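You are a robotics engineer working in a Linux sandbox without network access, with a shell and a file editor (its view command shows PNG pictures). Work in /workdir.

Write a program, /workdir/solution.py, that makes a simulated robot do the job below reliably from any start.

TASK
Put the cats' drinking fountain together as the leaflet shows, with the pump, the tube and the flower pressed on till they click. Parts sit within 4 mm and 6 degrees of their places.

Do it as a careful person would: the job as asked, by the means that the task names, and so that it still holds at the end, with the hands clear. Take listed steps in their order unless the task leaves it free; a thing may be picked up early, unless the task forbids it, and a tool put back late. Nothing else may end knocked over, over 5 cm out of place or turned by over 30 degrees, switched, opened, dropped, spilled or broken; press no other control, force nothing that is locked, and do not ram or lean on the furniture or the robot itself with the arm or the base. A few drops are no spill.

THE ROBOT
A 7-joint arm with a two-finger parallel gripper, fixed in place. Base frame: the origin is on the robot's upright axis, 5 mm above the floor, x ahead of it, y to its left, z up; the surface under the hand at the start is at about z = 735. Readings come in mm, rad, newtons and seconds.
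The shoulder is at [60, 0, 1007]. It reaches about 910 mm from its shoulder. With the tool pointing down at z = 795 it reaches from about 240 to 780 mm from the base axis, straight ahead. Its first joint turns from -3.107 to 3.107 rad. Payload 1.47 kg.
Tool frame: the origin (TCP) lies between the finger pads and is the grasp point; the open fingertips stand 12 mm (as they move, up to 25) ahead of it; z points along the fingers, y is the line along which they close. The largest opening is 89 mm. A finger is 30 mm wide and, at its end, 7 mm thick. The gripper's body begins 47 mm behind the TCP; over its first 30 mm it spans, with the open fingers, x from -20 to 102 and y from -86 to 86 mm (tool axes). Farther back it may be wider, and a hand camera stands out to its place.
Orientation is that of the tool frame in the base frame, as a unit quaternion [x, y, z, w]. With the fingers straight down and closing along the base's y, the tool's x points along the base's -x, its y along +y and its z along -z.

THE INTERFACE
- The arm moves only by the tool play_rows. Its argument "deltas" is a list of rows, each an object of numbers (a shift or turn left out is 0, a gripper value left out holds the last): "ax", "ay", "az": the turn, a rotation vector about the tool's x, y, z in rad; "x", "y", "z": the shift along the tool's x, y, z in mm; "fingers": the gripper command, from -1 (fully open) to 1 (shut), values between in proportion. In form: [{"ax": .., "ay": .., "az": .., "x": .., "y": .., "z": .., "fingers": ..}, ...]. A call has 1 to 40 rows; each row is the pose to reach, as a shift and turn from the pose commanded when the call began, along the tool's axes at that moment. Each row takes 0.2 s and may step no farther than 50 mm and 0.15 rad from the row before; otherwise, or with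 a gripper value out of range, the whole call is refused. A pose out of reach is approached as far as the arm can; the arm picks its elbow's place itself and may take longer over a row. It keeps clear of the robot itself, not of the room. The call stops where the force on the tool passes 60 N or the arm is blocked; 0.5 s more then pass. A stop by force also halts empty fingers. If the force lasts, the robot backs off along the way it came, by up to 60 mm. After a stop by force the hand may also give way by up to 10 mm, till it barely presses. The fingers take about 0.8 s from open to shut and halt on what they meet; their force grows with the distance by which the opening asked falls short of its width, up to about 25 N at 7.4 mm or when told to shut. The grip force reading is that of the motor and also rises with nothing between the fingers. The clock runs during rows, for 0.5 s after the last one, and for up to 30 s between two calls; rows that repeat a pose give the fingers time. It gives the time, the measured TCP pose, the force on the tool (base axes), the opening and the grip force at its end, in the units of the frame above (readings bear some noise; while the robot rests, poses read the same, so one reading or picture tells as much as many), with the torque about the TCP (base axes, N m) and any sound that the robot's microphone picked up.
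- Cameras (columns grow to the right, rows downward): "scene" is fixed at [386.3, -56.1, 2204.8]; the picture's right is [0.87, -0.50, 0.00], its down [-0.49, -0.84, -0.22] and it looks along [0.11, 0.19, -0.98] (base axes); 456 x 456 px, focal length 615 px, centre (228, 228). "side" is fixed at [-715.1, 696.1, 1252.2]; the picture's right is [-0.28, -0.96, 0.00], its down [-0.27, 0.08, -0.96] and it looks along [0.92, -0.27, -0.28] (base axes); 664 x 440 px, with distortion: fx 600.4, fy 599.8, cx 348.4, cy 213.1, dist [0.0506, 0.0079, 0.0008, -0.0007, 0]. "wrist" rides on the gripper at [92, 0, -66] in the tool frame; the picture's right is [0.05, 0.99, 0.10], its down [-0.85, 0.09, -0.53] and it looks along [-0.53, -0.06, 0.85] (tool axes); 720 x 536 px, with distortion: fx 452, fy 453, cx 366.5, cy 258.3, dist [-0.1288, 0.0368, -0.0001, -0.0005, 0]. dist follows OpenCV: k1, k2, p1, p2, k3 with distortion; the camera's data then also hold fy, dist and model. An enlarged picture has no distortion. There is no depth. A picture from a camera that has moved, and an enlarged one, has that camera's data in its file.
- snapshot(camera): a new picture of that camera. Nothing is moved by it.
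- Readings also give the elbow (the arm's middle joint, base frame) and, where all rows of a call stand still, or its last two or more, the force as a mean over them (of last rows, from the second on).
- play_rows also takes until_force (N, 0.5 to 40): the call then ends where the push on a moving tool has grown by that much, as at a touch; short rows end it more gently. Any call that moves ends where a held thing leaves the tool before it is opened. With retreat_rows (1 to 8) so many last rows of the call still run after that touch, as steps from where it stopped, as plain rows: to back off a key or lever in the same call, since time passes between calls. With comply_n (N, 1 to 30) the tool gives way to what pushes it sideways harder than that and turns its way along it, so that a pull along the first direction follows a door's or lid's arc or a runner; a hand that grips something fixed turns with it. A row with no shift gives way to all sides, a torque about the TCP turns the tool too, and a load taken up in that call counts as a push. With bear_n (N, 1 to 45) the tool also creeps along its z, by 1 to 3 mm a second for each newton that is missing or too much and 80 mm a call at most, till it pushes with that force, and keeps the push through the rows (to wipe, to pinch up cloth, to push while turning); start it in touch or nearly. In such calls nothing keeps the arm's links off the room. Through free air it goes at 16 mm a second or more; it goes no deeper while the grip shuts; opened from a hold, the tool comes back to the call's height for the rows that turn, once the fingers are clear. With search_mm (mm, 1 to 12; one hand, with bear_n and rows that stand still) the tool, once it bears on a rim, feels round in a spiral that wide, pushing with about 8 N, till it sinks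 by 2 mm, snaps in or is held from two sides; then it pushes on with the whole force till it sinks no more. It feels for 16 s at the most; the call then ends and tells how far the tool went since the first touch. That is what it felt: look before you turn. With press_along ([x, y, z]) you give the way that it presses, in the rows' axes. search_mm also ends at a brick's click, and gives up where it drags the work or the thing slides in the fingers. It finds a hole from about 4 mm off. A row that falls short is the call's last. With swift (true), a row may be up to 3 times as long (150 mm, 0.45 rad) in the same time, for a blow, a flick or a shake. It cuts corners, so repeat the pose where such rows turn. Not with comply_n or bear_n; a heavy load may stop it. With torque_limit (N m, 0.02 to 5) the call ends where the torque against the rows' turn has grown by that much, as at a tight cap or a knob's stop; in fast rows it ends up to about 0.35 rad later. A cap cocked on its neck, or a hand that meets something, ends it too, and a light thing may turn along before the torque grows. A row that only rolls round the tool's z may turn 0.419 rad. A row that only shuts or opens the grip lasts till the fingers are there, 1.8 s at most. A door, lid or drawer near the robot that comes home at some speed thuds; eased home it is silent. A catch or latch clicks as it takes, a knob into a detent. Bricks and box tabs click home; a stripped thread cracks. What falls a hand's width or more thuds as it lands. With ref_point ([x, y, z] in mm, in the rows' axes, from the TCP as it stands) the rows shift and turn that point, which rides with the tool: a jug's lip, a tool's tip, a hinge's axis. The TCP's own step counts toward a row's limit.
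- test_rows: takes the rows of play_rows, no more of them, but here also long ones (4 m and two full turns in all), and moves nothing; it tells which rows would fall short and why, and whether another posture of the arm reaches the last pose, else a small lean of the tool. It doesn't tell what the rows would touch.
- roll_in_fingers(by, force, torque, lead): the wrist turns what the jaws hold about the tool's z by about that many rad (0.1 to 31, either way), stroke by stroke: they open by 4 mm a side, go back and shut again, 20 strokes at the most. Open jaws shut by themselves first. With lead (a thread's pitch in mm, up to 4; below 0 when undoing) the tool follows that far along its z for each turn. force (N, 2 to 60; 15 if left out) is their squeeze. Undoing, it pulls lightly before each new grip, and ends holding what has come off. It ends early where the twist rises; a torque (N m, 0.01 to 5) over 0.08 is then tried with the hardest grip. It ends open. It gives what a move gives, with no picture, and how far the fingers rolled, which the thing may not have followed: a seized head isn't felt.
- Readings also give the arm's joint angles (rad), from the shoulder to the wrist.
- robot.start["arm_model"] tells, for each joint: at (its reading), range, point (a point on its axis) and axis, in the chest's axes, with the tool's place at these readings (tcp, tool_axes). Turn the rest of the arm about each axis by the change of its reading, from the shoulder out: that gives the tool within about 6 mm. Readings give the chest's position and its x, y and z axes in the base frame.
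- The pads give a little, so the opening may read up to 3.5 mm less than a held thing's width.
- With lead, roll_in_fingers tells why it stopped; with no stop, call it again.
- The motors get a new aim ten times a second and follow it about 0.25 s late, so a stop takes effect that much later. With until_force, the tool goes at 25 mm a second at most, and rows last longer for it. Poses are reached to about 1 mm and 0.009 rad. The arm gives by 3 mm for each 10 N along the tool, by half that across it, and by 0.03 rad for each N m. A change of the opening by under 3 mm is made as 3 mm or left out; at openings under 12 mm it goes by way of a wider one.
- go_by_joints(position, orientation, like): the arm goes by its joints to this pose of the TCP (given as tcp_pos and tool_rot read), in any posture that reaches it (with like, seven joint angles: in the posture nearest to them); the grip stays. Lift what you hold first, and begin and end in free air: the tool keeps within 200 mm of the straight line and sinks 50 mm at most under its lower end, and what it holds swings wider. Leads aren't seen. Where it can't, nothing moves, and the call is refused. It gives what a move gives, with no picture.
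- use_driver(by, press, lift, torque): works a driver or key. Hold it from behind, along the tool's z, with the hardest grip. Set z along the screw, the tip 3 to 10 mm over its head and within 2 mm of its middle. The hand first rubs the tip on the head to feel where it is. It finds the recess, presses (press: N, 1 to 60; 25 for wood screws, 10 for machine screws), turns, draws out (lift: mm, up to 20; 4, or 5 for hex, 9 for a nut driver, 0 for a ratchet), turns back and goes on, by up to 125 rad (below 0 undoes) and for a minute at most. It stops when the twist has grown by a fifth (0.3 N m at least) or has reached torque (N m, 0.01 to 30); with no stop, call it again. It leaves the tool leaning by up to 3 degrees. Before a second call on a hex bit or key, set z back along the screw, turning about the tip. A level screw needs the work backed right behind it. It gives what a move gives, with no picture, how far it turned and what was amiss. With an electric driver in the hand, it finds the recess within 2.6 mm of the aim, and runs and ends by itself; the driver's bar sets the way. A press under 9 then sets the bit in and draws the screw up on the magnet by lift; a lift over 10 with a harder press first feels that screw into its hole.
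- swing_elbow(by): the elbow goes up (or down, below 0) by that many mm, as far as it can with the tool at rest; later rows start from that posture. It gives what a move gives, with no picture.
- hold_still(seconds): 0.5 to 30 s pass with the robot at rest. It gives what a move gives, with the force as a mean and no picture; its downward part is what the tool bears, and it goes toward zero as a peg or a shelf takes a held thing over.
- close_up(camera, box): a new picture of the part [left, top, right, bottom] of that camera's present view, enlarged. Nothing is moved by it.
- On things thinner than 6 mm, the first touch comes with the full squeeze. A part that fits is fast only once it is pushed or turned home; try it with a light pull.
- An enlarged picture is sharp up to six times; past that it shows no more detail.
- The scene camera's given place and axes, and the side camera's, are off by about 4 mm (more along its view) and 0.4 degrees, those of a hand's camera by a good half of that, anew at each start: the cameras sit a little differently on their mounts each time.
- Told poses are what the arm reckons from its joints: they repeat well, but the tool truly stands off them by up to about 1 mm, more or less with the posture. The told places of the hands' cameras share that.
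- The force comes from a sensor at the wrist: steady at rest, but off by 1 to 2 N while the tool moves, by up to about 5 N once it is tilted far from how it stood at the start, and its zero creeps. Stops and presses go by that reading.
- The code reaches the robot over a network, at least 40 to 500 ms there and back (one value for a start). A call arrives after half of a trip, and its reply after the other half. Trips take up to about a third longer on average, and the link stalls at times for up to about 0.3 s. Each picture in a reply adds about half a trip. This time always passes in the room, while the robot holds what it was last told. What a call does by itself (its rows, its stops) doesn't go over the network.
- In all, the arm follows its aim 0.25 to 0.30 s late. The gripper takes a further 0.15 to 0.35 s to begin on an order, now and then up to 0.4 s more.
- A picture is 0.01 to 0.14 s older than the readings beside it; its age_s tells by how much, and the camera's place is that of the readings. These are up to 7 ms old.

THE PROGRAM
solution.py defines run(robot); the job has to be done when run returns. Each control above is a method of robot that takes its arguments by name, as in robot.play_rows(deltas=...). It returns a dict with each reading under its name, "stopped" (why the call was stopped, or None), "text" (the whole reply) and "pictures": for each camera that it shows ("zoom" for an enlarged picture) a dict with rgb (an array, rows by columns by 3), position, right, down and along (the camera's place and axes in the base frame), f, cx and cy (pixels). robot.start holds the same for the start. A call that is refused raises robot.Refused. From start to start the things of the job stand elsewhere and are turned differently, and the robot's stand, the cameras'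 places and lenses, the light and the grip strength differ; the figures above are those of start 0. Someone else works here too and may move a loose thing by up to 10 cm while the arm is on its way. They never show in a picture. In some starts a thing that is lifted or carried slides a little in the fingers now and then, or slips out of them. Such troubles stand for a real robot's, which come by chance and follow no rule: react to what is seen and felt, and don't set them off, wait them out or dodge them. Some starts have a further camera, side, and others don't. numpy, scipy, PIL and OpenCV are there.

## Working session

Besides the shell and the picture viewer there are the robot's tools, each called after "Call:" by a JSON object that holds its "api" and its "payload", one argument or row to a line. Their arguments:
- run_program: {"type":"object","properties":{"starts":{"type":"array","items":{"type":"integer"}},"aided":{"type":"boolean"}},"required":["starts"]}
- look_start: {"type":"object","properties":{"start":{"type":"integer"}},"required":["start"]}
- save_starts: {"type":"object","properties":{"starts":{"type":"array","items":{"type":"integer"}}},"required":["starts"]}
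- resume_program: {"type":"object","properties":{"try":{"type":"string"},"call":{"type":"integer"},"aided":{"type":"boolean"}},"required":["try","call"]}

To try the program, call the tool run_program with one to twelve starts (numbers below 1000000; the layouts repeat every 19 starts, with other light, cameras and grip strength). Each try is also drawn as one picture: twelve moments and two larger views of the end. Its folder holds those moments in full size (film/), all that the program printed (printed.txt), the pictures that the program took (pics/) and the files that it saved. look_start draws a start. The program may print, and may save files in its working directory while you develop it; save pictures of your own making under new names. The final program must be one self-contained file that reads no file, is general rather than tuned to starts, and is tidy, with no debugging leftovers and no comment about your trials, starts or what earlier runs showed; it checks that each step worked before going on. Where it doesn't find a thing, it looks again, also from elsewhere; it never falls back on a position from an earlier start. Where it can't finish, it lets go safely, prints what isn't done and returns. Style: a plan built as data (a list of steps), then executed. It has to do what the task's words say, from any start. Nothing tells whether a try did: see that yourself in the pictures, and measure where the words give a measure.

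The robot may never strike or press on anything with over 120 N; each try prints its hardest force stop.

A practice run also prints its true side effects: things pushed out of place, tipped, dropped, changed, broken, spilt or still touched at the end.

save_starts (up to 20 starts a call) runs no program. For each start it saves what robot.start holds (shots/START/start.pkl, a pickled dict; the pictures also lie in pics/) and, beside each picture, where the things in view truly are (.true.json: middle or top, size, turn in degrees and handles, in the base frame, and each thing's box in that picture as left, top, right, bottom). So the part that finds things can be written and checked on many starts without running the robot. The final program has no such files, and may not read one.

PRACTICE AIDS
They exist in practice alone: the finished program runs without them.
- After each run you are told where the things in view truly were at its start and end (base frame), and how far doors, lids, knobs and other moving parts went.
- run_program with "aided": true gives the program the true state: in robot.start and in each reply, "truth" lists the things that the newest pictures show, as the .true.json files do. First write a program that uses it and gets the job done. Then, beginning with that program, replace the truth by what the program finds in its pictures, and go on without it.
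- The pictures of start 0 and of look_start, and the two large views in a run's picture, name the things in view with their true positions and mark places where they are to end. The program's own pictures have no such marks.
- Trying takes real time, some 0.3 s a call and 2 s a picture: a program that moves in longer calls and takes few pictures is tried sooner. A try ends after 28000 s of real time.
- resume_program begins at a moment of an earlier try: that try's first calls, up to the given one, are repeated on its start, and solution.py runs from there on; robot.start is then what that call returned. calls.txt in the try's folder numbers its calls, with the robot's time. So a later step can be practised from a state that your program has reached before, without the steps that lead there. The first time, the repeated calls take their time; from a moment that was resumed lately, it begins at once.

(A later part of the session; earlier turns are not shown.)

```bash
cd /workdir && cat src/70_handling.py
```

```text
# ---------------------------------------------------------------------------- taking and placing parts


@dataclass
class Hold:
    """A place at which a kind of part can be taken."""
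    width: float        # between the pads
    heights: tuple      # the best first
    cost: float = 0.0
    give: float = 0.0   # how far the part is squashed there
    yaws: tuple = tuple(around(24))
    y: float = 0.0      # how far it lies off the part's axis


HOLDS = {"pump": [Hold(44, (16, 20, 24))],
         "sponge": [Hold(58, (12, 16, 20), give=11)],
         "tube": [Hold(18, (66, 58, 44))],
         "basket": [Hold(30, (18, 23))],
         "filter": [Hold(28, (19.5, 23), yaws=(-np.pi / 2, np.pi / 2), y=TAB_Y),
                    Hold(12, (19.5, 23), 0.5, yaws=(0, np.pi), y=TAB_Y)],
         "dish": [Hold(31, (22, 26))],
         "flower": [Hold(52, (18, 22)), Hold(28, (9, 5), 1.0)]}


@dataclass
class Grip:
    tool: np.ndarray    # the tool's pose in the part's frame
    width: float        # of the part, between the pads
    opening: float      # of the fingers, before and after
    give: float = 0.0


def pinches_of(part):
    """The ways to take a filter by its faces, each with a cost."""
    rim = [(FILTER_RADIUS * heading(angle), angle + np.pi) for angle in np.linspace(0.4, np.pi - 0.4, 7)]
    rim += [(np.array([x, FILTER_CUT, 0]), np.pi / 2) for x in (-50, -34, 34, 50)]
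    width = FILTER_THICKNESS * part.scale
    for (point, inward), slant, roll, skew in product(rim, (0, -0.3, 0.3, -0.6, 0.6), (-1, 1), (0, -0.15, 0.15)):
        at_rim = shift(*part.scale * point + width / 2 * UP) @ pointing_down(inward + slant, np.pi / 2)
        pads = at_rim @ turn(0, 0, roll * np.pi / 2) @ shift(0, 0, 5) @ turn(skew, 0, 0)
        yield 1 + abs(slant) + abs(skew), Grip(pads @ shift(0, 0, 5 - fingertip(width)), width, width + 10)


def grips_of(part, awkward):
    """The ways to take the part as it lies, each with a cost; the awkward ones only on demand."""
    axis = part.pose[:3, 2]
    if part.kind == "filter" and axis[2] < 0.7:
        yield from pinches_of(part)
    for hold in HOLDS[part.kind]:
        if abs(axis[2]) > 0.85 or part.shape.is_plate:
            frame = part.pose @ turn(np.pi * (axis[2] < 0), 0, 0)
            yaws, leans, spins, pads = hold.yaws, (0, 0.22, 0.4, 0.55, 0.7), (0,), ((0, 6),)
            if awkward:
                leans, pads = leans + (-0.25, -0.4, -0.52), pads + ((-8, 6), (8, 6))
        else:
            frame = turn(0, 0, direction(axis))
            yaws, leans = around(2), (0, 0.3, -0.3, 0.6, -0.6, 0.8, 0.95, 1.1)
            spins = (0, -0.2, 0.2, -0.4, 0.4) if awkward else (0,)
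            pads = ((0, 6), (-7, 6), (7, 6), (-8, 3), (8, 3), (-10, 3), (-11, 2))
        width, heights = part.scale * hold.width, enumerate(hold.heights)
        for yaw, lean, spin, (rank, height), (offset, bite) in product(yaws, leans, spins, heights, pads):
            tool = turn(0, 0, spin) @ inverse(part.pose) @ frame @ pointing_down(yaw, lean)
            tool[:3, 3] = part.scale * np.array([0, hold.y, height])
            tool = tool @ shift(-offset, 0, bite - fingertip(width))
            cost = hold.cost + 0.3 * rank + 0.02 * abs(offset) + 0.05 * (6 - bite) + 2 * abs(spin)
            yield cost, Grip(tool, width, width + (6 if awkward else 10), hold.give)


class Handler(Workplace):
    """Takes parts, watches them in the fingers and lets them go."""

    def __init__(self, robot):
        super().__init__(robot)
        self.grip = None        # in which the load was taken
        self.firm = 0.0         # the opening at which the fingers halted on it
        self.snags = []         # tool poses at which taking a part went wrong
        self.worktop = None     # outline of the area that is known to be table

    # -- choosing

    @lru_cache(maxsize=None)
    def hand_corners(self, opening):
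        """The hand's outermost points, in the tool frame."""
        points = self.hand(np.eye(4), opening)
        return points[ConvexHull(points).vertices]

    def strain(self, tools):
        """The cost for the arm to work at each tool pose and to rise from it."""
        lean = np.arccos(np.clip(-tools[..., 2, 2], -1, 1))
        above = tools.copy()
        above[..., 2, 3] = np.maximum(self.ceiling() + 40, tools[..., 2, 3] + 65)
        return np.where(lean < 1.25, lean ** 2 + 0.5 * (lean + posture(tools)[0] + posture(above)[0]), np.inf)

    def tightness(self, pose, grip, parts):
        """The crowding of the hand, from open to shut, round a part at the pose."""
        swing_out = shift(0, 0, fingertip(grip.width) - fingertip(grip.opening))
        return self.crowding(pose @ grip.tool @ swing_out, grip.opening, parts)

    def misgiving(self, tool, parts):
        """The cost of taking a part at a tool pose that has failed before, or with another in the line of sight."""
        sight = apply(tool, np.linspace(self.camera[:3, 3], 30 * UP, 24))
        failures = sum(np.all(np.less(difference(tool, snag), (20, 0.35))) for snag in self.snags)
        return 1.5 * any(part.distance(sight).min() < 5 for part in parts) + (0, 1, 3, np.inf)[min(failures, 3)]

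    def choose_grip(self, part, pose, goals, awkward=False):
        """The cost of the best way to take the part from the pose to one of the goals, and its grip."""
        lying, others = replace(part, pose=pose), self.known(part)
        costs, grips = zip(*grips_of(lying, awkward))
        costs = costs + self.strain(pose @ np.array([grip.tool for grip in grips]))
        picks = [(cost + self.tightness(pose, grip, others + [lying]) + self.misgiving(pose @ grip.tool, others), grip)
                 for cost, grip in zip(costs, grips) if cost < np.inf]
        pairs = [(cost + more, (goal, grip)) for cost, grip in sorted(picks, key=first)[:400] if cost < np.inf
                 for more, goal in self.rate_goals(goals, grip)]
        cost, pair = cheapest(pairs, lambda pair: self.tightness(*pair, others))
        return cost, pair and pair[1]

    def rate_goals(self, goals, grip, clearance=1.0):
        """Adds the arm's strain to the (cost, pose) goals, and drops those with the hand too near the table."""
        tools = np.array([goal for _, goal in goals]).reshape(-1, 4, 4) @ grip.tool
        heights = (tools[:, 2, :3] @ self.hand_corners(round(grip.width)).T).min(1) + tools[:, 2, 3] - self.table
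        return [(cost + strain, goal) for (cost, goal), strain, height in zip(goals, self.strain(tools), heights)
                if strain < np.inf and height > clearance]

    def choose_goal(self, goals):
        """The best of the (cost, pose) goals for the load as it sits in the fingers now."""
        grip = replace(self.grip, tool=inverse(self.held))
        rated = [(cost + 0.1 * difference(goal @ grip.tool, self.arm.aim)[1], goal)
                 for cost, goal in self.rate_goals(goals, grip, clearance=-4)]
        _, goal = cheapest(rated, lambda goal: self.tightness(raised(goal, 5), grip, self.known()))
        if goal is None:
            raise Trouble(f"the {self.load.kind} cannot be placed as it is held")
        return goal

    def inset(self, place):
        return cv2.pointPolygonTest(self.worktop, place[:2].tolist(), True)

    def free_spots(self, part, count):
        """Places on the table, apart from each other, with room for the part and the hand."""
        cells = (grid_of(500)[::8, ::8] + self.on_table(self.bowl.place)).reshape(-1, 3)
        room = np.min([np.linalg.norm((cells - other.place) * FLAT, axis=1) - other.extent
                       for other in self.known(part)], axis=0) - part.extent
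        inset = np.array([self.inset(cell) for cell in cells])
        cost = (ramp(room, 120, 0) ** 2 + 5 * ramp(room, 10, -60) + 5 * ramp(inset - part.extent, 15, -60)
                + np.abs(stretch(cells) - 520) / 300 + 5 * (stretch(cells) > stretch(self.bowl.place)))
        spots = []
        for _ in range(count):
            spots.append(cells[cost.argmin()])
            cost[np.linalg.norm(cells - spots[-1], axis=1) < 80] = np.inf
        return spots

    # -- taking

    def take(self, part, grip):
        """Comes down on the part, checking on the way that it still lies there, grips it and lifts it."""
        self.snags.append(part.pose @ grip.tool)
        self.travel(self.aloft(backed_off(part.pose @ grip.tool, 45)), WIDE_OPEN)
        views = [self.confirm(part)]
        self.arm.grip(grip.opening)
        self.reach_down(part, backed_off(part.pose @ grip.tool, 30), 5, raised)
        views.append(self.confirm(part))
        if len(self.sightings) < 3 and tilt_of(part.pose) < 1e-3:
            self.calibrate_on(part, views)
        self.reach_down(part, part.pose @ grip.tool, 3, backed_off)
        self.arm.squeeze(grip.width - (grip.give or 12))
        note("gripped", part.kind, self.arm.opening, grip.width, self.arm.reading["finger_force"], self.arm.reading["t"], self.arm.pose[:3, 3])
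        self.load, self.held, self.grip, self.firm = part, inverse(grip.tool), grip, self.arm.opening
        if not -4.5 - grip.give < self.arm.opening - grip.width < 4.5:
            self.let_go()
            raise Trouble(f"the fingers did not close on the {part.kind}")
        if self.arm.feel(raised(self.arm.aim, 20), force=9, step=4):
            self.let_go()
            raise Trouble(f"the {part.kind} did not come up")
        self.snags.pop()
        self.rise()
        self.watch_load(self.view())

    def reach_down(self, part, tool, step, above):
        self.arm.move(above(tool, difference(self.arm.aim, tool)[0]))
        if self.arm.feel(tool, step=step) and difference(self.arm.pose, tool)[0] > 2.5:
            self.rise()
            raise Trouble(f"the hand met something on its way to the {part.kind}")

    def confirm(self, part):
        view = self.view()
        quality, pose = best_fit([view], part, [part.pose], 4, others=self.known(part))
        note("confirm", part.kind, quality, (pose - part.pose)[:3, 3])
        if quality > 0.45:
            part.pose = pose
        elif len(visible_edges(view, part, part.pose, self.known(part))[0]) > 40:
            self.rise()
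            part.pose = None
            raise Trouble(f"the {part.kind} no longer lies where it did")
        return view

    def load_seen(self, view):
        """Whether the load shows in the fingers; follows it if it has slid."""
        squash = np.diag([1, self.arm.opening / self.grip.width if self.grip.give else 1, 1, 1])
        expected = view.tool @ squash @ self.held
        quality, pose = best_fit([view], self.load, [expected], 3, SPATIAL)
        if quality < 0.75:
            pivot = shift(0, 0, fingertip(view.opening) - 8)
            guesses = [view.tool @ shift(0, 0, slid) @ pivot @ turn(0, tipped, 0) @ inverse(pivot) @ squash @ self.held
                       for slid in np.arange(-6, 13, 3) for tipped in np.arange(-0.3, 0.31, 0.05)]
            quality, pose = max((quality + 0.05, pose), best_fit([view], self.load, guesses, 10, SPATIAL), key=first)
        self.load.pose = pose @ inverse(expected) @ view.tool @ self.held
        note("in hand", quality, support([view], self.load, expected), (inverse(view.tool) @ self.load.pose - self.held)[:3, 3], view.tool[:3, :3].T @ rotation_vector(pose @ inverse(expected)))
        if quality > 0.45:
            self.held = inverse(view.tool) @ self.load.pose
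        return quality > 0.45

    def watch_load(self, view):
        if self.load_seen(view):
            return
        if self.arm.opening < self.firm - 1.5:
            raise Slipped(f"the {self.load.kind} is no longer in the fingers")
        raise Trouble(f"the {self.load.kind} does not sit in the fingers as it did")

    # -- putting down

    def rise(self):
        self.arm.move(self.aloft(raised(self.arm.aim, 5)), step=15)

    def let_go(self):
        self.load.pose = self.arm.pose @ self.held
        self.load = None
        self.arm.grip(self.grip.opening)
        self.rise()

    def any_rests(self, part):
        """(cost, pose) goals for setting the part down somewhere, the more upright the better."""
        goals = []
        for (rank, spot), tilt in product(enumerate(self.free_spots(part, 2)), np.linspace(0, np.pi, 17)):
            tipped = turn(0, tilt, 0) @ shift(*-part.middle)
            tipped = raised(tipped, 3 - replace(part, pose=tipped).core[:, 2].min())
            goals += [(0.3 * rank + 10 * tilt, shift(*spot) @ turn(0, 0, yaw) @ tipped @ turn(0, 0, spin))
                      for yaw, spin in product(around(8), around(12))]
        return goals

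    def put_down(self, goals=()):
        """Sets the load on the table: in one of the goals, or else wherever there is room."""
        self.rise()
        goals = [*goals, *((cost + 20, pose) for cost, pose in self.any_rests(self.load))]
        self.travel(self.aloft(self.choose_goal(goals) @ inverse(self.held)))
        self.load_seen(self.view())
        tool = self.choose_goal(goals) @ inverse(self.held)
        self.travel(self.aloft(tool))
        self.arm.feel(raised(tool, -8), force=3)
        self.let_go()

    def touch_down(self, places, doubt, way=(0, 0, 0), yaws=tuple(around(24))):
        """Sets the shut fingertips on one of the places, with room to go the way; gives how much higher it was."""
        stances = [(0.3 * rank + (lean > 0),
                    shift(*place) @ pointing_down(yaw, lean) @ shift(13.0 * (lean > 0), 0, -fingertip(0)))
                   for (rank, place), yaw, lean in product(enumerate(places), yaws, (0, 0.25, 0.5, 0.7))]
        costs, tools = map(np.array, zip(*stances))
        _, tool = cheapest(zip(costs + self.strain(tools) + self.strain(shift(*way) @ tools), tools),
                           lambda tool: self.crowding(raised(tool, 4), 0, self.known()))
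        if tool is None:
            raise OutOfReach("the place to touch is out of reach")
        self.travel(self.aloft(raised(tool, doubt)), 0)
        if self.arm.feel(raised(tool, doubt), step=5) or not self.arm.feel(raised(tool, -doubt), 3, step=1.5):
            self.rise()
            raise Trouble("the fingertips did not touch where they should")
        return (self.arm.pose - tool)[2, 3]

    def slide_aside(self, part):
        """Slides the part under the fingertips to where it has more room and is in easier reach."""
        def hindrance(way):
            place = part.place + way
            blocked = not all(self.has_room(part, shift(*share * way) @ part.pose) for share in (0.3, 0.6, 1, 1.15))
            room = min(other.distance(place + np.outer([0, 30, 60], UP)).min() for other in self.known(part))
            return (1000 * blocked + 2 * max(abs(stretch(place) - 500) - 150, 0) + 2 * max(75 - room, 0)
                    + 2 * max(20 - self.inset(place), 0) + 0.3 * np.linalg.norm(way))

        way = min((length * heading(yaw) for yaw in around(24) for length in (15, 30, 55, 90)), key=hindrance)
        cells = grid_of(4 * CELL).reshape(-1, 1, 3) * part.extent / (5 * CELL) + part.place * FLAT
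        columns = cells + np.outer(np.arange(part.top, self.table, -1.0), UP)
        tops = [column[solid.argmax()] for column, solid in zip(columns, part.distance(columns) < 0) if solid.any()]
        best = part.place + 0.5 * part.extent * part.shape.is_plate * unit(way)
        note("slide", part.kind, way)
        self.touch_down(sorted(tops, key=lambda top: np.linalg.norm((top - best) * FLAT))[:8], 10, way)
        self.arm.move(raised(self.arm.aim, -2.5))
        start = self.arm.pose
        self.arm.feel(shift(*way) @ self.arm.aim, force=10, step=5)
        part.pose = shift(*(self.arm.pose - start)[:3, 3] * FLAT) @ part.pose
        self.rise()

    def swivel(self, part):
        """Pushes a filter that lies on its tab round by a corner, so that the hand can get at its raised edge."""
        def effort(twist):
            return self.choose_grip(part, turned_about(part.pose, pivot, twist * UP), rests)[0] + abs(twist)

        pivot, uphill, rests = self.on_table(part.place), direction(part.pose[:, 1]), self.any_rests(part)
        twist = np.clip(min(wrap(around(24)), key=effort), -1, 1)
        corner = apply(turn(0, 0, uphill), [-16 - 42 * part.scale, -np.copysign(50, twist), 0])
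        note("swivel", twist)
        self.touch_down([pivot + corner], 8, yaws=uphill + np.pi / 2 + around(2))
        angles = np.linspace(0, twist + np.copysign(0.25, twist), 25)
        self.arm.play([turned_about(raised(self.arm.aim, 3), pivot, angle * UP) for angle in angles], until_force=8)
        part.pose = turned_about(part.pose, pivot, twist * UP)
        self.rise()

    def rearrange(self, part, goals):
        """Lays or slides the part elsewhere, so that from there it can be taken to a goal."""
        stages = [(self.choose_grip(part, pose, goals)[0] + 0.5 * rank, pose)
                  for rank, spot in enumerate(self.free_spots(part, 2)) for pose in resting_poses(part, spot, 12)]
        stages = [(cost, pose @ turn(0, 0, spin)) for cost, pose in stages if cost < np.inf
                  for spin in around(1 if part.kind == "filter" else 24)]
        for places, awkward in ((stages, False), (stages, True), (self.any_rests(part), True)):
            _, grip = self.choose_grip(part, part.pose, places, awkward)
            note("rearrange", part.kind, len(places), awkward, grip is not None and grip.width)
            if grip:
                self.take(part, grip)
                self.put_down(stages)
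                return
        if part.kind == "filter" and tilt_of(part.pose) > 2:
            self.swivel(part)
        else:
            self.slide_aside(part)
```

```bash
cd /workdir && sed -n 1,205p src/80_job.py
```

```text
# ---------------------------------------------------------------------------- the job


@dataclass
class Seat:
    height: float       # over the table
    guided: float       # how far above the seat a part may be let go
    guide: str = None   # the part that shows where the seat is, past the held one
    push: float = 5.0   # the force, in N, with which a part is lowered


SEATS = {"pump": Seat(8, 4, "bowl"), "sponge": Seat(14, 26, "pump", push=10), "tube": Seat(38, 8, "bowl"),
         "basket": Seat(46, 12), "filter": Seat(50.6, 2.5, "basket"), "dish": Seat(72.5, 3.5),
         "flower": Seat(111, 7, "tube")}
CLICKING = ("pump", "tube", "flower")
CLICK_TRAVEL, HARDEST_PRESS = 2.0, 52.0
BOWL_FLOOR = 8.0
BASKET_YAW = 0.62   # of its divider to the arm, at which the hand gets at both halves past the tube
FEELING_ROUND = np.vstack([np.zeros((1, 3)), 1.3 * heading(around(6)), 2.6 * heading(around(6) + 0.5)])


class Fountain(Handler):
    """The steps of the job."""

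    def __init__(self, robot):
        super().__init__(robot)
        self.clicks_explained = 0

    def seated(self, kind):
        return [part for part in self.parts if part.kind == kind and part.seated]

    def is_over_bowl(self, part):
        return part.pose is not None and np.linalg.norm((part.place - self.bowl.place) * FLAT) < self.bowl.extent

    def follow(self, before, now):
        """Notes that the bowl, with all that is in it, has shifted as from one pose to the other."""
        moved = shift(*(now - before)[:3, 3] * FLAT)
        for part in list(filter(self.is_over_bowl, self.known())):
            part.pose = moved @ part.pose

    def measure_bowl(self):
        """Finds the table's height by touch, then the parts' size and the cameras' errors."""
        bowl = self.bowl
        self.survey(bowl, self.setbacks % (SCENE_SURVEYS + 1))
        if bowl.pose is None or fit_size(self.view_of(bowl.place, distance=270, lean=0.5), bowl, 35) < 0.25:
            raise Trouble("the bowl was not found")
        floor = BOWL_FLOOR * UP + 52 * heading(azimuth(bowl.place) + np.array([1.8, -1.8]))
        self.table += self.touch_down(apply(bowl.pose, bowl.scale * floor), 25)
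        bowl.pose = touched = shift(*self.on_table(bowl.place))
        views = [self.view_of(bowl.place, side, 250, lean) for side, lean in ((2.0, 0), (0, 0), (-2.0, 0), (0, 0.5))]
        fit_size(views[-1], bowl, 8)
        if level_gap(bowl.pose, touched) > 7 or not self.calibrate_on(bowl, views):
            raise Trouble("the views of the bowl do not agree")
        bowl.seated = True
        scene = self.scene_view()
        self.scene_error = (bowl.pose - best_fit([scene], bowl, [bowl.pose], 35, keep=1)[1])[:3, 3]
        scene.pose = shift(*self.scene_error) @ scene.told
        self.spot(scene, self.centre, self.parts[1:])
        feet = np.vstack([apply(part.pose, part.hull)[:, :2] for part in self.known()])
        self.worktop = cv2.convexHull(np.float32(feet))

    def find_fountain(self):
        """Checks where the bowl stands and, if it was moved, follows with all that is in it."""
        top = (self.seated("dish") or [self.bowl])[0]
        rims = [top] + [replace(dish, pose=shift(*top.pose[:3, 3] + SEATS["dish"].height * dish.scale * UP))
                        for dish in self.known(top) if dish.kind == "dish" and self.is_over_bowl(dish)]
        for side in (0, 1.5, -1.5):
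            view = self.view_of(top.place, side, 360, lean=0.25)
            for rim in rims:
                guesses = [shift(*cell) @ rim.pose for cell in grid_of(105)[::14, ::14].reshape(-1, 3)]
                quality, pose = best_fit([view], rim, guesses, 19)
                note("fountain", rim.kind, quality, (pose - rim.pose)[:3, 3])
                if quality > 0.45:
                    self.follow(rim.pose, pose)
                    return

    def seats_for(self, part):
        """The poses in which the part may be seated, each with a cost."""
        lift = SEATS[part.kind].height * part.scale * UP
        if part.kind == "filter":
            basket = self.seated("basket")[0].pose
            halves = [shift(*self.on_table(basket[:3, 3]) + lift) @ turn(0, 0, direction(basket[:, 0]) + yaw)
                      for yaw in around(2)]
            return [(0, half) for half in halves
                    if all(half[:3, 1] @ other.pose[:3, 1] < 0 for other in self.seated("filter"))]
        place = self.on_table(self.bowl.place) + lift
        yaws = around(24) + BASKET_YAW
        costs = 5 * np.abs(np.abs(np.sin(yaws)) - np.sin(BASKET_YAW)) * (part.kind == "basket")
        return [(cost, shift(*place) @ turn(0, 0, azimuth(place) + yaw)) for cost, yaw in zip(costs, yaws)]

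    def put_in(self, kind):
        """Takes a part of the kind and lowers it into its seat."""
        part = next(part for part in self.parts if part.kind == kind and not part.seated)
        if self.is_over_bowl(part) and self.sits_right(part):
            return
        for _ in range(5):
            self.locate(part)
            if self.is_over_bowl(part) and self.sits_right(part):
                return
            _, grip = self.choose_grip(part, part.pose, self.seats_for(part))
            if grip:
                break
            self.rearrange(part, self.seats_for(part))
        else:
            raise Trouble(f"the {kind} does not lie so that it can be put in")
        note("grip", kind, _, grip.tool[:3, 3], "lean", np.pi - tilt_of(part.pose @ grip.tool), np.pi - tilt_of(grip.tool))
        self.take(part, grip)
        self.lower_into(part, self.line_up(part))
        self.let_go()
        if not self.sits_right(part):
            raise Trouble(f"the {kind} does not sit right")

    def line_up(self, part):
        """Checks where the seat is, brings the held part over it and checks that too; gives the seat."""
        for guide in self.seated(SEATS[part.kind].guide):
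            seat = self.choose_goal(self.seats_for(part))
            camera_side = direction((seat @ inverse(self.held))[:, 0]) - azimuth(guide.place)
            view = self.view_of(guide.place, camera_side, 190)
            self.watch_load(view)
            others = self.known(guide) + [part]
            quality, pose = best_fit([view], guide, twists(guide, guide.pose), 3, others=others, keep=20)
            note("guide", guide.kind, quality, (pose - guide.pose)[:3, 3], rotation_vector(pose @ inverse(guide.pose)))
            if quality < 0.45:
                raise Trouble("the bowl is not where it was")
            self.follow(guide.pose, pose)
            guide.pose = pose
        self.travel(self.aloft(self.choose_goal(self.seats_for(part)) @ inverse(self.held)))
        self.watch_load(self.view())
        seat = self.choose_goal(self.seats_for(part))
        self.travel(self.aloft(seat @ inverse(self.held)))
        return seat

    def lower_into(self, part, seat):
        """Lowers the held part, feeling round for the seat if it lands on an edge."""
        tool = seat @ inverse(self.held)
        for offset in FEELING_ROUND:
            goal = shift(*offset) @ tool
            self.arm.move(raised(goal, (self.arm.aim - goal)[2, 3]))
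            self.arm.feel(raised(goal, -4), SEATS[part.kind].push)
            note("lowered", part.kind, offset, (self.arm.pose - tool)[:3, 3], self.arm.force, self.arm.clicks)
            if (self.arm.pose - tool)[2, 3] < SEATS[part.kind].guided * part.scale:
                return
            self.arm.move(raised(self.arm.aim, 3))
        raise Trouble(f"the {part.kind} did not sink into its seat")

    def sits_right(self, part, pressed=False):
        """Looks from two sides whether the part sits in a seat, and notes it as seated if so."""
        seat = min((seat for _, seat in self.seats_for(part)), key=lambda seat: difference(seat, part.pose)[1])
        views = self.views_of(apply(seat, part.middle), (-1.4, 1.4), 200 + 0.5 * part.shape.radius)
        landmark = replace(part, kind="filter's tab") if part.kind == "filter" else part
        searches = [*product([twists(part, seat)], (4, 0), (SPATIAL, LEVEL)), ([raised(seat, 4)], 4, SPATIAL)]
        quality, pose = max((best_fit(views, landmark, guesses, radius, free, self.known(part), keep=20)
                             for guesses, radius, free in searches), key=first)
        levelled = shift(*apply(pose, part.middle)) @ turn(0, 0, direction(pose[:, 0])) @ shift(*-part.middle)
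        proud = (levelled - seat)[2, 3]
        note("inspect", part.kind, quality, (levelled - seat)[:3, 3], tilt_of(pose))
        leeway = 3 + CLICK_TRAVEL * (part.kind in CLICKING and not pressed)
        if quality < part.shape.sure or level_gap(levelled, seat) > 5 or proud > leeway or tilt_of(pose) > 0.08:
            return False
        part.pose = fitted = raised(levelled, -proud)
        if part.kind in CLICKING:
            self.follow(seat, fitted)
        elif self.seated("tube"):
            post = self.seated("tube")[0]
            quality, pose = best_fit(views, post, [post.pose], 3, others=self.known(post))
            note("post", quality, (pose - post.pose)[:3, 3])
            if quality > 0.6:
                self.follow(post.pose, pose)
        part.pose, part.seated = fitted, True
        return True

    def press_home(self, kind):
        """Presses on the part's top, harder and harder, till it clicks."""
        if not self.seated(kind):
            self.put_in(kind)
        part = self.seated(kind)[0]
        part.seated = False
        if self.arm.clicks == self.clicks_explained:
            proud = self.touch_down([apply(part.pose, 2 * part.middle) + CLICK_TRAVEL * UP], 7) + CLICK_TRAVEL
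            note("top", proud)
            self.arm.press(HARDEST_PRESS)
            self.rise()
            if self.arm.clicks == self.clicks_explained and proud > CLICK_TRAVEL / 2:
                raise Trouble(f"the {kind} did not click")
        if not self.sits_right(part, pressed=True):
            raise Trouble(f"the {kind} does not sit right after pressing")
        self.clicks_explained = self.arm.clicks

    def recover(self, trouble):
        """After a step went wrong: frees the hand and checks where the bowl stands."""
        if self.load and isinstance(trouble, Slipped):
            self.let_go()
        self.rise()
        if self.bowl.seated:
            self.find_fountain()
        if self.load:
            self.put_down()

    def give_up(self, trouble):
        """Lets go of the load as gently as can be and withdraws."""
        with suppress(Trouble):
            self.recover(trouble)
        with suppress(Trouble):
            if self.load:
                self.arm.feel(raised(self.arm.aim, self.table - self.arm.aim[2, 3]), step=5)
```

```bash
cd /workdir && cat src/60_cell.py src/50_arm.py
```

```text
# ---------------------------------------------------------------------------- the work place

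ROUGH_TABLE_HEIGHT = 735.0
SURVEY_ORDER = ("bowl", "dish", "basket", "filter", "filter", "flower", "sponge", "pump", "tube")
SCENE_SURVEYS = 2
HAND_SURVEYS = ((0, 540), (-0.5, 500), (-0.55, 720), (0.65, 720), (0.6, 500))   # turn aside and stretch


def cheapest(options, extra_cost=lambda option: 0.0):
    """Of (cost, option) pairs, the one whose cost with the extra cost is least; (inf, None) if none will do."""
    best = np.inf, None
    for cost, option in sorted(options, key=first)[:600]:
        if cost >= best[0]:
            break
        best = min(best, (cost + extra_cost(option), option), key=first)
    return best


class Workplace:
    """What is known of the table and the parts, and the ways to look at them and move among them."""

    def __init__(self, robot):
        self.robot, self.arm = robot, Arm(robot)
        self.parts = [Part(kind) for kind in SURVEY_ORDER]
        self.bowl = self.parts[0]
        self.table = ROUGH_TABLE_HEIGHT
        self.camera = inverse(self.arm.pose) @ View(robot.start["pictures"]["wrist"]).pose
        self.camera_error, self.scene_error = np.eye(4), np.zeros(3)
        scene = View(robot.start["pictures"]["scene"])
        self.centre = scene.on_level([scene.size / 2], self.table)[0]
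        self.setbacks = 0                   # in the present step; after each, views are taken from other sides
        self.sightings = []                 # (part, views) pairs on which the hand camera is calibrated
        self.load, self.held = None, None   # the part in the fingers, and its pose in the tool frame

    def known(self, *but):
        return [part for part in self.parts if part.pose is not None and part not in (*but, self.load)]

    def on_table(self, place):
        return place * FLAT + self.table * UP

    # -- moving

    def hand(self, tool, opening):
        return apply(tool, np.vstack([hand_skin(round(opening)), apply(self.camera, CAMERA_SKIN)]))

    def crowding(self, tool, opening, parts):
        """The cost of how near the hand comes to the table and the parts; infinite if it touches."""
        points, joints = self.hand(tool, opening), wrist_joints(tool)
        if min(points[:, 2].min(), joints[:, 2].min() - JOINT_RADIUS) < self.table + 1:
            return np.inf
        cost = 0.0
        for part in parts:
            hull = apply(part.pose, part.hull)
            near = points[np.all((points > hull.min(0) - 14) & (points < hull.max(0) + 14), axis=1)]
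            gap = min(part.distance(near).min(initial=14), part.distance(joints).min() - JOINT_RADIUS)
            if gap < 1.5:
                return np.inf
            cost += 1.5 * ramp(gap, 14, 1.5) ** 3
        return cost

    def ceiling(self):
        """A height that passes over all the parts."""
        return max([part.top for part in self.known()] + [self.table + 85]) + 16

    def aloft(self, tool):
        """The tool's pose, raised to pass over the parts: over all, or with a load over those nearby."""
        points = np.vstack([self.hand(tool, self.arm.opening if self.load else 20),
                            wrist_joints(tool) - JOINT_RADIUS * UP])
        if not self.load:
            return raised(tool, max(self.ceiling() - points[:, 2].min(), 0))
        hull = self.load.hull
        points = np.vstack([points, apply(tool @ self.held, np.vstack([hull, hull * [0.4, 0.4, 1]]))])
        lift = self.table + (25 if len(self.known()) == len(self.parts) - 1 else 100) - points[:, 2].min()
        for part in self.known():
            near = np.linalg.norm((points - part.place) * FLAT, axis=1) < part.extent + 45
            lift = max(lift, part.top + 16 - points[near, 2].min(initial=np.inf))
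        return raised(tool, max(lift, 0))

    def travel(self, goal, opening=None):
        """Up, over and down to the goal."""
        if level_gap(self.arm.aim, goal) > 5 or difference(self.arm.aim, goal)[1] > 0.05:
            path = [self.aloft(pose) for pose in self.arm.arc(self.arm.aim, goal, 25 if self.load else 35)]
            heights, index = np.array(path)[:, 2, 3], np.arange(len(path))
            smooth = (heights - 25 * np.abs(index[:, None] - index)).max(1)
            path = [raised(pose, lift) for pose, lift in zip(path, smooth - heights)]
            self.arm.move(path[0])
            self.arm.follow(path[1:], opening)
        self.arm.move(goal)
        if opening is not None and abs(opening - self.arm.opening) > 3:
            self.arm.grip(opening)

    # -- looking

    def view(self):
        picture = self.robot.snapshot(camera="wrist")["pictures"]["wrist"]
        return View(picture, self.camera_error, self.arm.pose, self.arm.opening)

    def view_of(self, place, side=0.0, distance=230, lean=0.0):
        """Takes the hand camera to a view of the place; side is its turn away from the far side."""
        options = []
        for turned, leaning, above in product(around(24), (0, 0.25, 0.5, 0.7), (0.08, 0.3)):
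            sight = self.camera[:3, :3] @ [0, -np.sin(above), np.cos(above)]
            tool = (shift(*place) @ pointing_down(azimuth(place) + side + turned, leaning)
                    @ shift(*-self.camera[:3, 3] - distance * sight))
            sight = tool[:3, :3] @ sight
            tool = shift(*sight / sight[2] * (self.aloft(tool) - tool)[2, 3]) @ tool
            cost = abs(wrap(turned)) + 2 * abs(leaning - lean) + 3 * (0.3 - above if self.load else above)
            cost += 2 * ramp(stretch(apply(tool, self.camera[:3, 3])), 780, 900)
            options.append((cost + 0.5 * posture(tool)[0], tool))
        _, tool = cheapest(options)
        if tool is None:
            raise OutOfReach("the hand camera cannot get near enough")
        self.travel(self.aloft(tool), None if self.load else WIDE_OPEN)
        return self.view()

    def views_of(self, place, sides, distance):
        return [self.view_of(place, side, distance) for side in sorted(wrap(np.add(sides, 0.7 * self.setbacks)))]

    def park(self):
        """Swings the arm aside, clear of the parts and of the scene camera's view."""
        bearing = azimuth(self.centre) - 1.5
        self.travel(shift(*SHOULDER + 420 * heading(bearing) - 50 * UP) @ pointing_down(bearing))
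        if self.arm.is_twisted:
            note("untwist", self.arm.reading["joint angles"])
            self.arm.untwist()

    def scene_view(self):
        self.park()
        view = View(self.robot.snapshot(camera="scene")["pictures"]["scene"])
        view.pose = shift(*self.scene_error) @ view.pose
        return view

    def spot(self, view, centre, wanted):
        """Looks for the wanted parts in a view from afar; those that do not show become unknown."""
        table = TableMap(view, self.on_table(centre))
        for part in self.known(*wanted):
            table.explain(part)
        for part in wanted:
            merit, part.pose = table.search(part)
            note("spot", part.kind, merit, part.pose is not None and part.place)
            if merit < 0.25:
                part.pose = None
                continue
            if part is self.bowl:
                fit_size(view, part, 30)
                self.rescale(part.scale)
            part.pose = best_fit([view], part, [part.pose], 0.25 * part.shape.radius, keep=1)[1]
            table.explain(part)

    def survey(self, needed, count):
        """Looks from afar, anew at each count: for all loose parts, for the needed one first, then from the hand."""
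        if count < SCENE_SURVEYS:
            loose = [part for part in self.parts if not part.seated]
            self.spot(self.scene_view(), self.centre, sorted(loose, key=lambda part: count and part is not needed))
        else:
            aside, reach = HAND_SURVEYS[count - SCENE_SURVEYS]
            centre = self.on_table(SHOULDER + reach * heading(azimuth(self.centre) + aside))
            self.spot(self.view_of(centre, distance=460, lean=0.5), centre, [needed])

    def rescale(self, scale):
        for part in self.parts:
            part.scale = scale

    def calibrate_on(self, part, views):
        """Refines the hand camera's error and the parts' size on an upright part; tells whether its views agree."""
        sightings = [(replace(seen), its_views) for seen, its_views in self.sightings + [(part, views)]]
        error, fitted = calibrate(sightings, self.camera_error), sightings[-1][0]
        note("calibrated", self.table, "%.4f" % fitted.scale, error[:3, 3], [support([view], fitted, fitted.pose) for view in views])
        if min(support([view], fitted, fitted.pose) for view in views) < 0.45:
            return False
        self.sightings, self.camera_error, part.pose = sightings, error, fitted.pose
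        self.rescale(fitted.scale)
        return True

    def has_room(self, part, pose):
        """Whether the part could be at the pose without lying inside the table or another part."""
        core = replace(part, pose=pose).core
        return core[:, 2].min() > self.table - 2 and all(other.distance(core).min() > -2 for other in self.known(part))

    def find_lying(self, part, place):
        """Looks for the part at rest on the table near the place."""
        view = self.view_of(place + 15 * UP, 0.3 * self.setbacks, 200 + 0.6 * part.shape.radius)
        quality, pose = best_fit([view], part, resting_poses(part, place, 90), 22, others=self.known())
        note("locate", part.kind, quality, pose[:3, 3], tilt_of(pose))
        if quality > part.shape.sure and self.has_room(part, pose):
            part.pose = pose
            part.tints = tints_of(sample(view.rgb, view.project(part.core[None]))[0])

    def find_anyhow(self, part, place):
        """Looks from three sides for the part in any pose near the place."""
        sides = np.array([-2.5, -0.5, 1.5]) + 0.5 * len(part.misses)
        views = self.views_of(place + 35 * UP, sides, 270 + 0.5 * part.shape.radius)
        low, high = place + [-95, -95, 8], place + [95, 95, self.ceiling() - self.table]
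        guesses = Hunt(views, part, self.known()).candidates(low, high)
        fits = [refine(views, part, guess, SPATIAL, self.known()) for guess in guesses]
        quality, pose = max(((support(views, part, pose, self.known()) * self.has_room(part, pose), pose)
                             for pose in fits), key=first)
        note("hunt", part.kind, quality, apply(pose, part.middle), np.degrees(tilt_of(pose)), "at", place)
        if quality > part.shape.sure:
            upside_down = part.kind == "sponge" and pose[2, 2] < 0
            part.pose = pose @ turned_about(np.eye(4), part.middle, [np.pi * upside_down, 0, 0])

    def places_to_look(self, part):
        """Where the part was last, then where surveys show something like it, and the bowl."""
        if part.pose is not None:
            yield part.place
        for count in range(SCENE_SURVEYS + len(HAND_SURVEYS)):
            self.survey(part, count)
            if part.pose is not None:
                yield part.place
            if count < SCENE_SURVEYS:
                yield self.bowl.place

    def locate(self, part):
        """Finds a loose part's exact pose with the hand camera."""
        part.misses.clear()
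        for place in map(self.on_table, self.places_to_look(part)):
            part.pose = None
            part.misses.append(place)
            for find in (self.find_lying, self.find_anyhow):
                with suppress(OutOfReach):
                    find(part, place)
                if part.pose is not None:
                    part.misses.clear()
                    return
        raise Trouble(f"the {part.kind} was not found")


# ---------------------------------------------------------------------------- moving the arm


class Trouble(Exception):
    """A step did not go as planned."""


class Slipped(Trouble):
    """The load has left the fingers."""


class OutOfReach(Trouble):
    """The arm cannot get to a place."""


class Arm:
    """Moves the tool through poses of the base frame."""

    def __init__(self, robot):
        self.robot, self.reading = robot, robot.start
        self.aim = self.pose    # the pose last commanded, from which rows are counted
        self.clicks = 0

    @property
    def pose(self):
        return shift(*self.reading["tcp_pos"]) @ turn(*Rotation.from_quat(self.reading["tool_rot"]).as_rotvec())

    @property
    def opening(self):
        return float(np.clip(self.reading["gripper_width"], 0, WIDE_OPEN))

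    @property
    def force(self):
        return np.array(self.reading["wrist_force"], float)

    def take_in(self, reading):
        self.reading = reading
        self.clicks += any(sound in str(reading.get("heard")) for sound in ("snap", "click"))

    def play(self, poses, opening=None, **options):
        """Goes through the poses; gives the reason if it was stopped on the way."""
        for start in range(0, len(poses), 40):
            batch = poses[start:start + 40]
            steps = [inverse(self.aim) @ pose for pose in batch]
            numbers = np.round([(*step[:3, 3], *rotation_vector(step)) for step in steps], 5)
            rows = [dict(zip(("x", "y", "z", "ax", "ay", "az"), row)) for row in numbers.tolist()]
            if opening is not None:
                rows[0]["fingers"] = float(np.clip(1 - 2 * opening / WIDE_OPEN, -1, 1))
            try:
                self.take_in(self.robot.play_rows(deltas=rows, **options))
            except self.robot.Refused as refusal:
                raise Trouble(f"a move was refused: {refusal}") from refusal
            stopped = self.reading["stopped"]
            self.track_aim(batch[-1])
            if stopped and "left the tool" in stopped:
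                raise Slipped("the part slipped out of the fingers")
            if stopped:
                return stopped
        return None

    def track_aim(self, asked):
        """Keeps the aim in step with the robot's own, which is reset where a move stops or falls short."""
        def is_off():
            return free and np.any(np.greater(difference(asked, self.pose), (2.5, 0.03)))

        stopped, free = self.reading["stopped"], np.linalg.norm(self.force) < 3
        if not stopped and is_off():
            self.take_in(self.robot.hold_still(seconds=0.8))
        reset = stopped or is_off()
        if reset and difference(asked, self.pose)[1] > 0.015:
            self.aim = self.pose
        else:
            self.aim = shift(*(1.0 if reset else 0.25 * free) * (self.pose - asked)[:3, 3]) @ asked

    @property
    def is_twisted(self):
        return abs(self.reading["joint angles"][2]) > 1.2

    def untwist(self):
        """Brings the arm back to its plain posture, with the elbow on top, and the tool to where it is."""
        place, like = self.aim[:3, 3], list(self.reading["joint angles"])
        like[:3], like[4] = (float(azimuth(place)), 0.0, 0.0), 0.0
        with suppress(self.robot.Refused):
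            orientation = Rotation.from_matrix(self.aim[:3, :3]).as_quat()
            self.take_in(self.robot.go_by_joints(position=place.tolist(), orientation=orientation.tolist(), like=like))
            self.track_aim(self.aim)

    def straight(self, goal, step):
        gap, angle = difference(self.aim, goal)
        count = int(max(gap / step, angle / 0.13)) + 1
        way, rotation = (goal - self.aim)[:3, 3], rotation_vector(inverse(self.aim) @ goal)
        return [shift(*way * k) @ self.aim @ turn(*rotation * k) for k in np.arange(1, count + 1) / count]

    def follow(self, poses, opening=None):
        stopped = self.play(poses, opening)
        if stopped:
            raise Trouble(f"a move was stopped: {stopped}")

    def move(self, goal, step=25):
        if np.any(np.greater(difference(self.aim, goal), (0.2, 0.002))):
            self.follow(self.straight(goal, step))

    def feel(self, goal, force=4.0, step=2.0):
        """Moves gently toward the goal; tells whether something stays in the way."""
        for _ in range(5):
            before = self.pose
            if not self.play(self.straight(goal, step), until_force=force):
                return False
            if difference(before, self.pose)[0] < 1 or difference(self.pose, goal)[0] < 6:
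                break
        return True

    def press(self, hardest):
        """Presses straight down, harder and harder, till something clicks; the last push is a short one."""
        clicks, start = self.clicks, self.aim
        for _ in range(20):
            stopped = self.play([shift(*self.force * FLAT / 4 - 2.5 * UP) @ self.aim] * 2)
            note("  press", self.force, self.pose[2, 3], self.aim[2, 3])
            if stopped or self.clicks > clicks or self.force[2] > hardest:
                break
            give = (self.aim - self.pose)[:3, 3]
            if np.linalg.norm(give) > MOST_GIVE:
                self.play([shift(*give * (hardest / max(self.force[2], hardest / 2) - 1)) @ self.aim] * 2)
                break
        self.move(raised(start, 3), step=12)

    def grip(self, opening):
        self.play([self.aim], opening)

    def squeeze(self, opening):
        """Shuts the fingers to the opening and waits till they rest, as a soft part gives way in fits."""
        for _ in range(10):
            before = self.opening
            with suppress(Slipped):
                self.grip(opening)
                if abs(self.opening - before) < 0.2:
                    return

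    def arc(self, start, goal, step):
        """Poses that swing round the shoulder from start to goal without winding up the wrist."""
        def polar(pose):
            bearing = azimuth(pose[:3, 3])
            local = turn(0, 0, -bearing) @ pose
            lean = swing(-UP, local[:3, 2])
            roll = direction((turn(*-lean) @ local)[:3, 0])
            return np.r_[stretch(pose[:3, 3]), bearing, pose[2, 3], roll, lean]

        def between(share):
            reach, bearing, height, roll, *lean = here + share * (there - here)
            reach -= 0.8 * share * (1 - share) * abs(there[0] - here[0])
            return (shift(*SHOULDER * FLAT) @ turn(0, 0, bearing) @ shift(reach, 0, height)
                    @ turn(*lean) @ pointing_down(roll))

        here, there = polar(start), polar(goal)
        wrist_roll = self.reading["joint angles"][6]
        here[3] = wrap(here[3] + wrist_roll) - wrist_roll
        coarse = [between(share) for share in np.linspace(0, 1, 11)]
        count = int(10 * np.max([np.divide(difference(a, b), (step, 0.13)) for a, b in zip(coarse, coarse[1:])])) + 1
        return [between(share) for share in np.linspace(0, 1, count + 1)]
```

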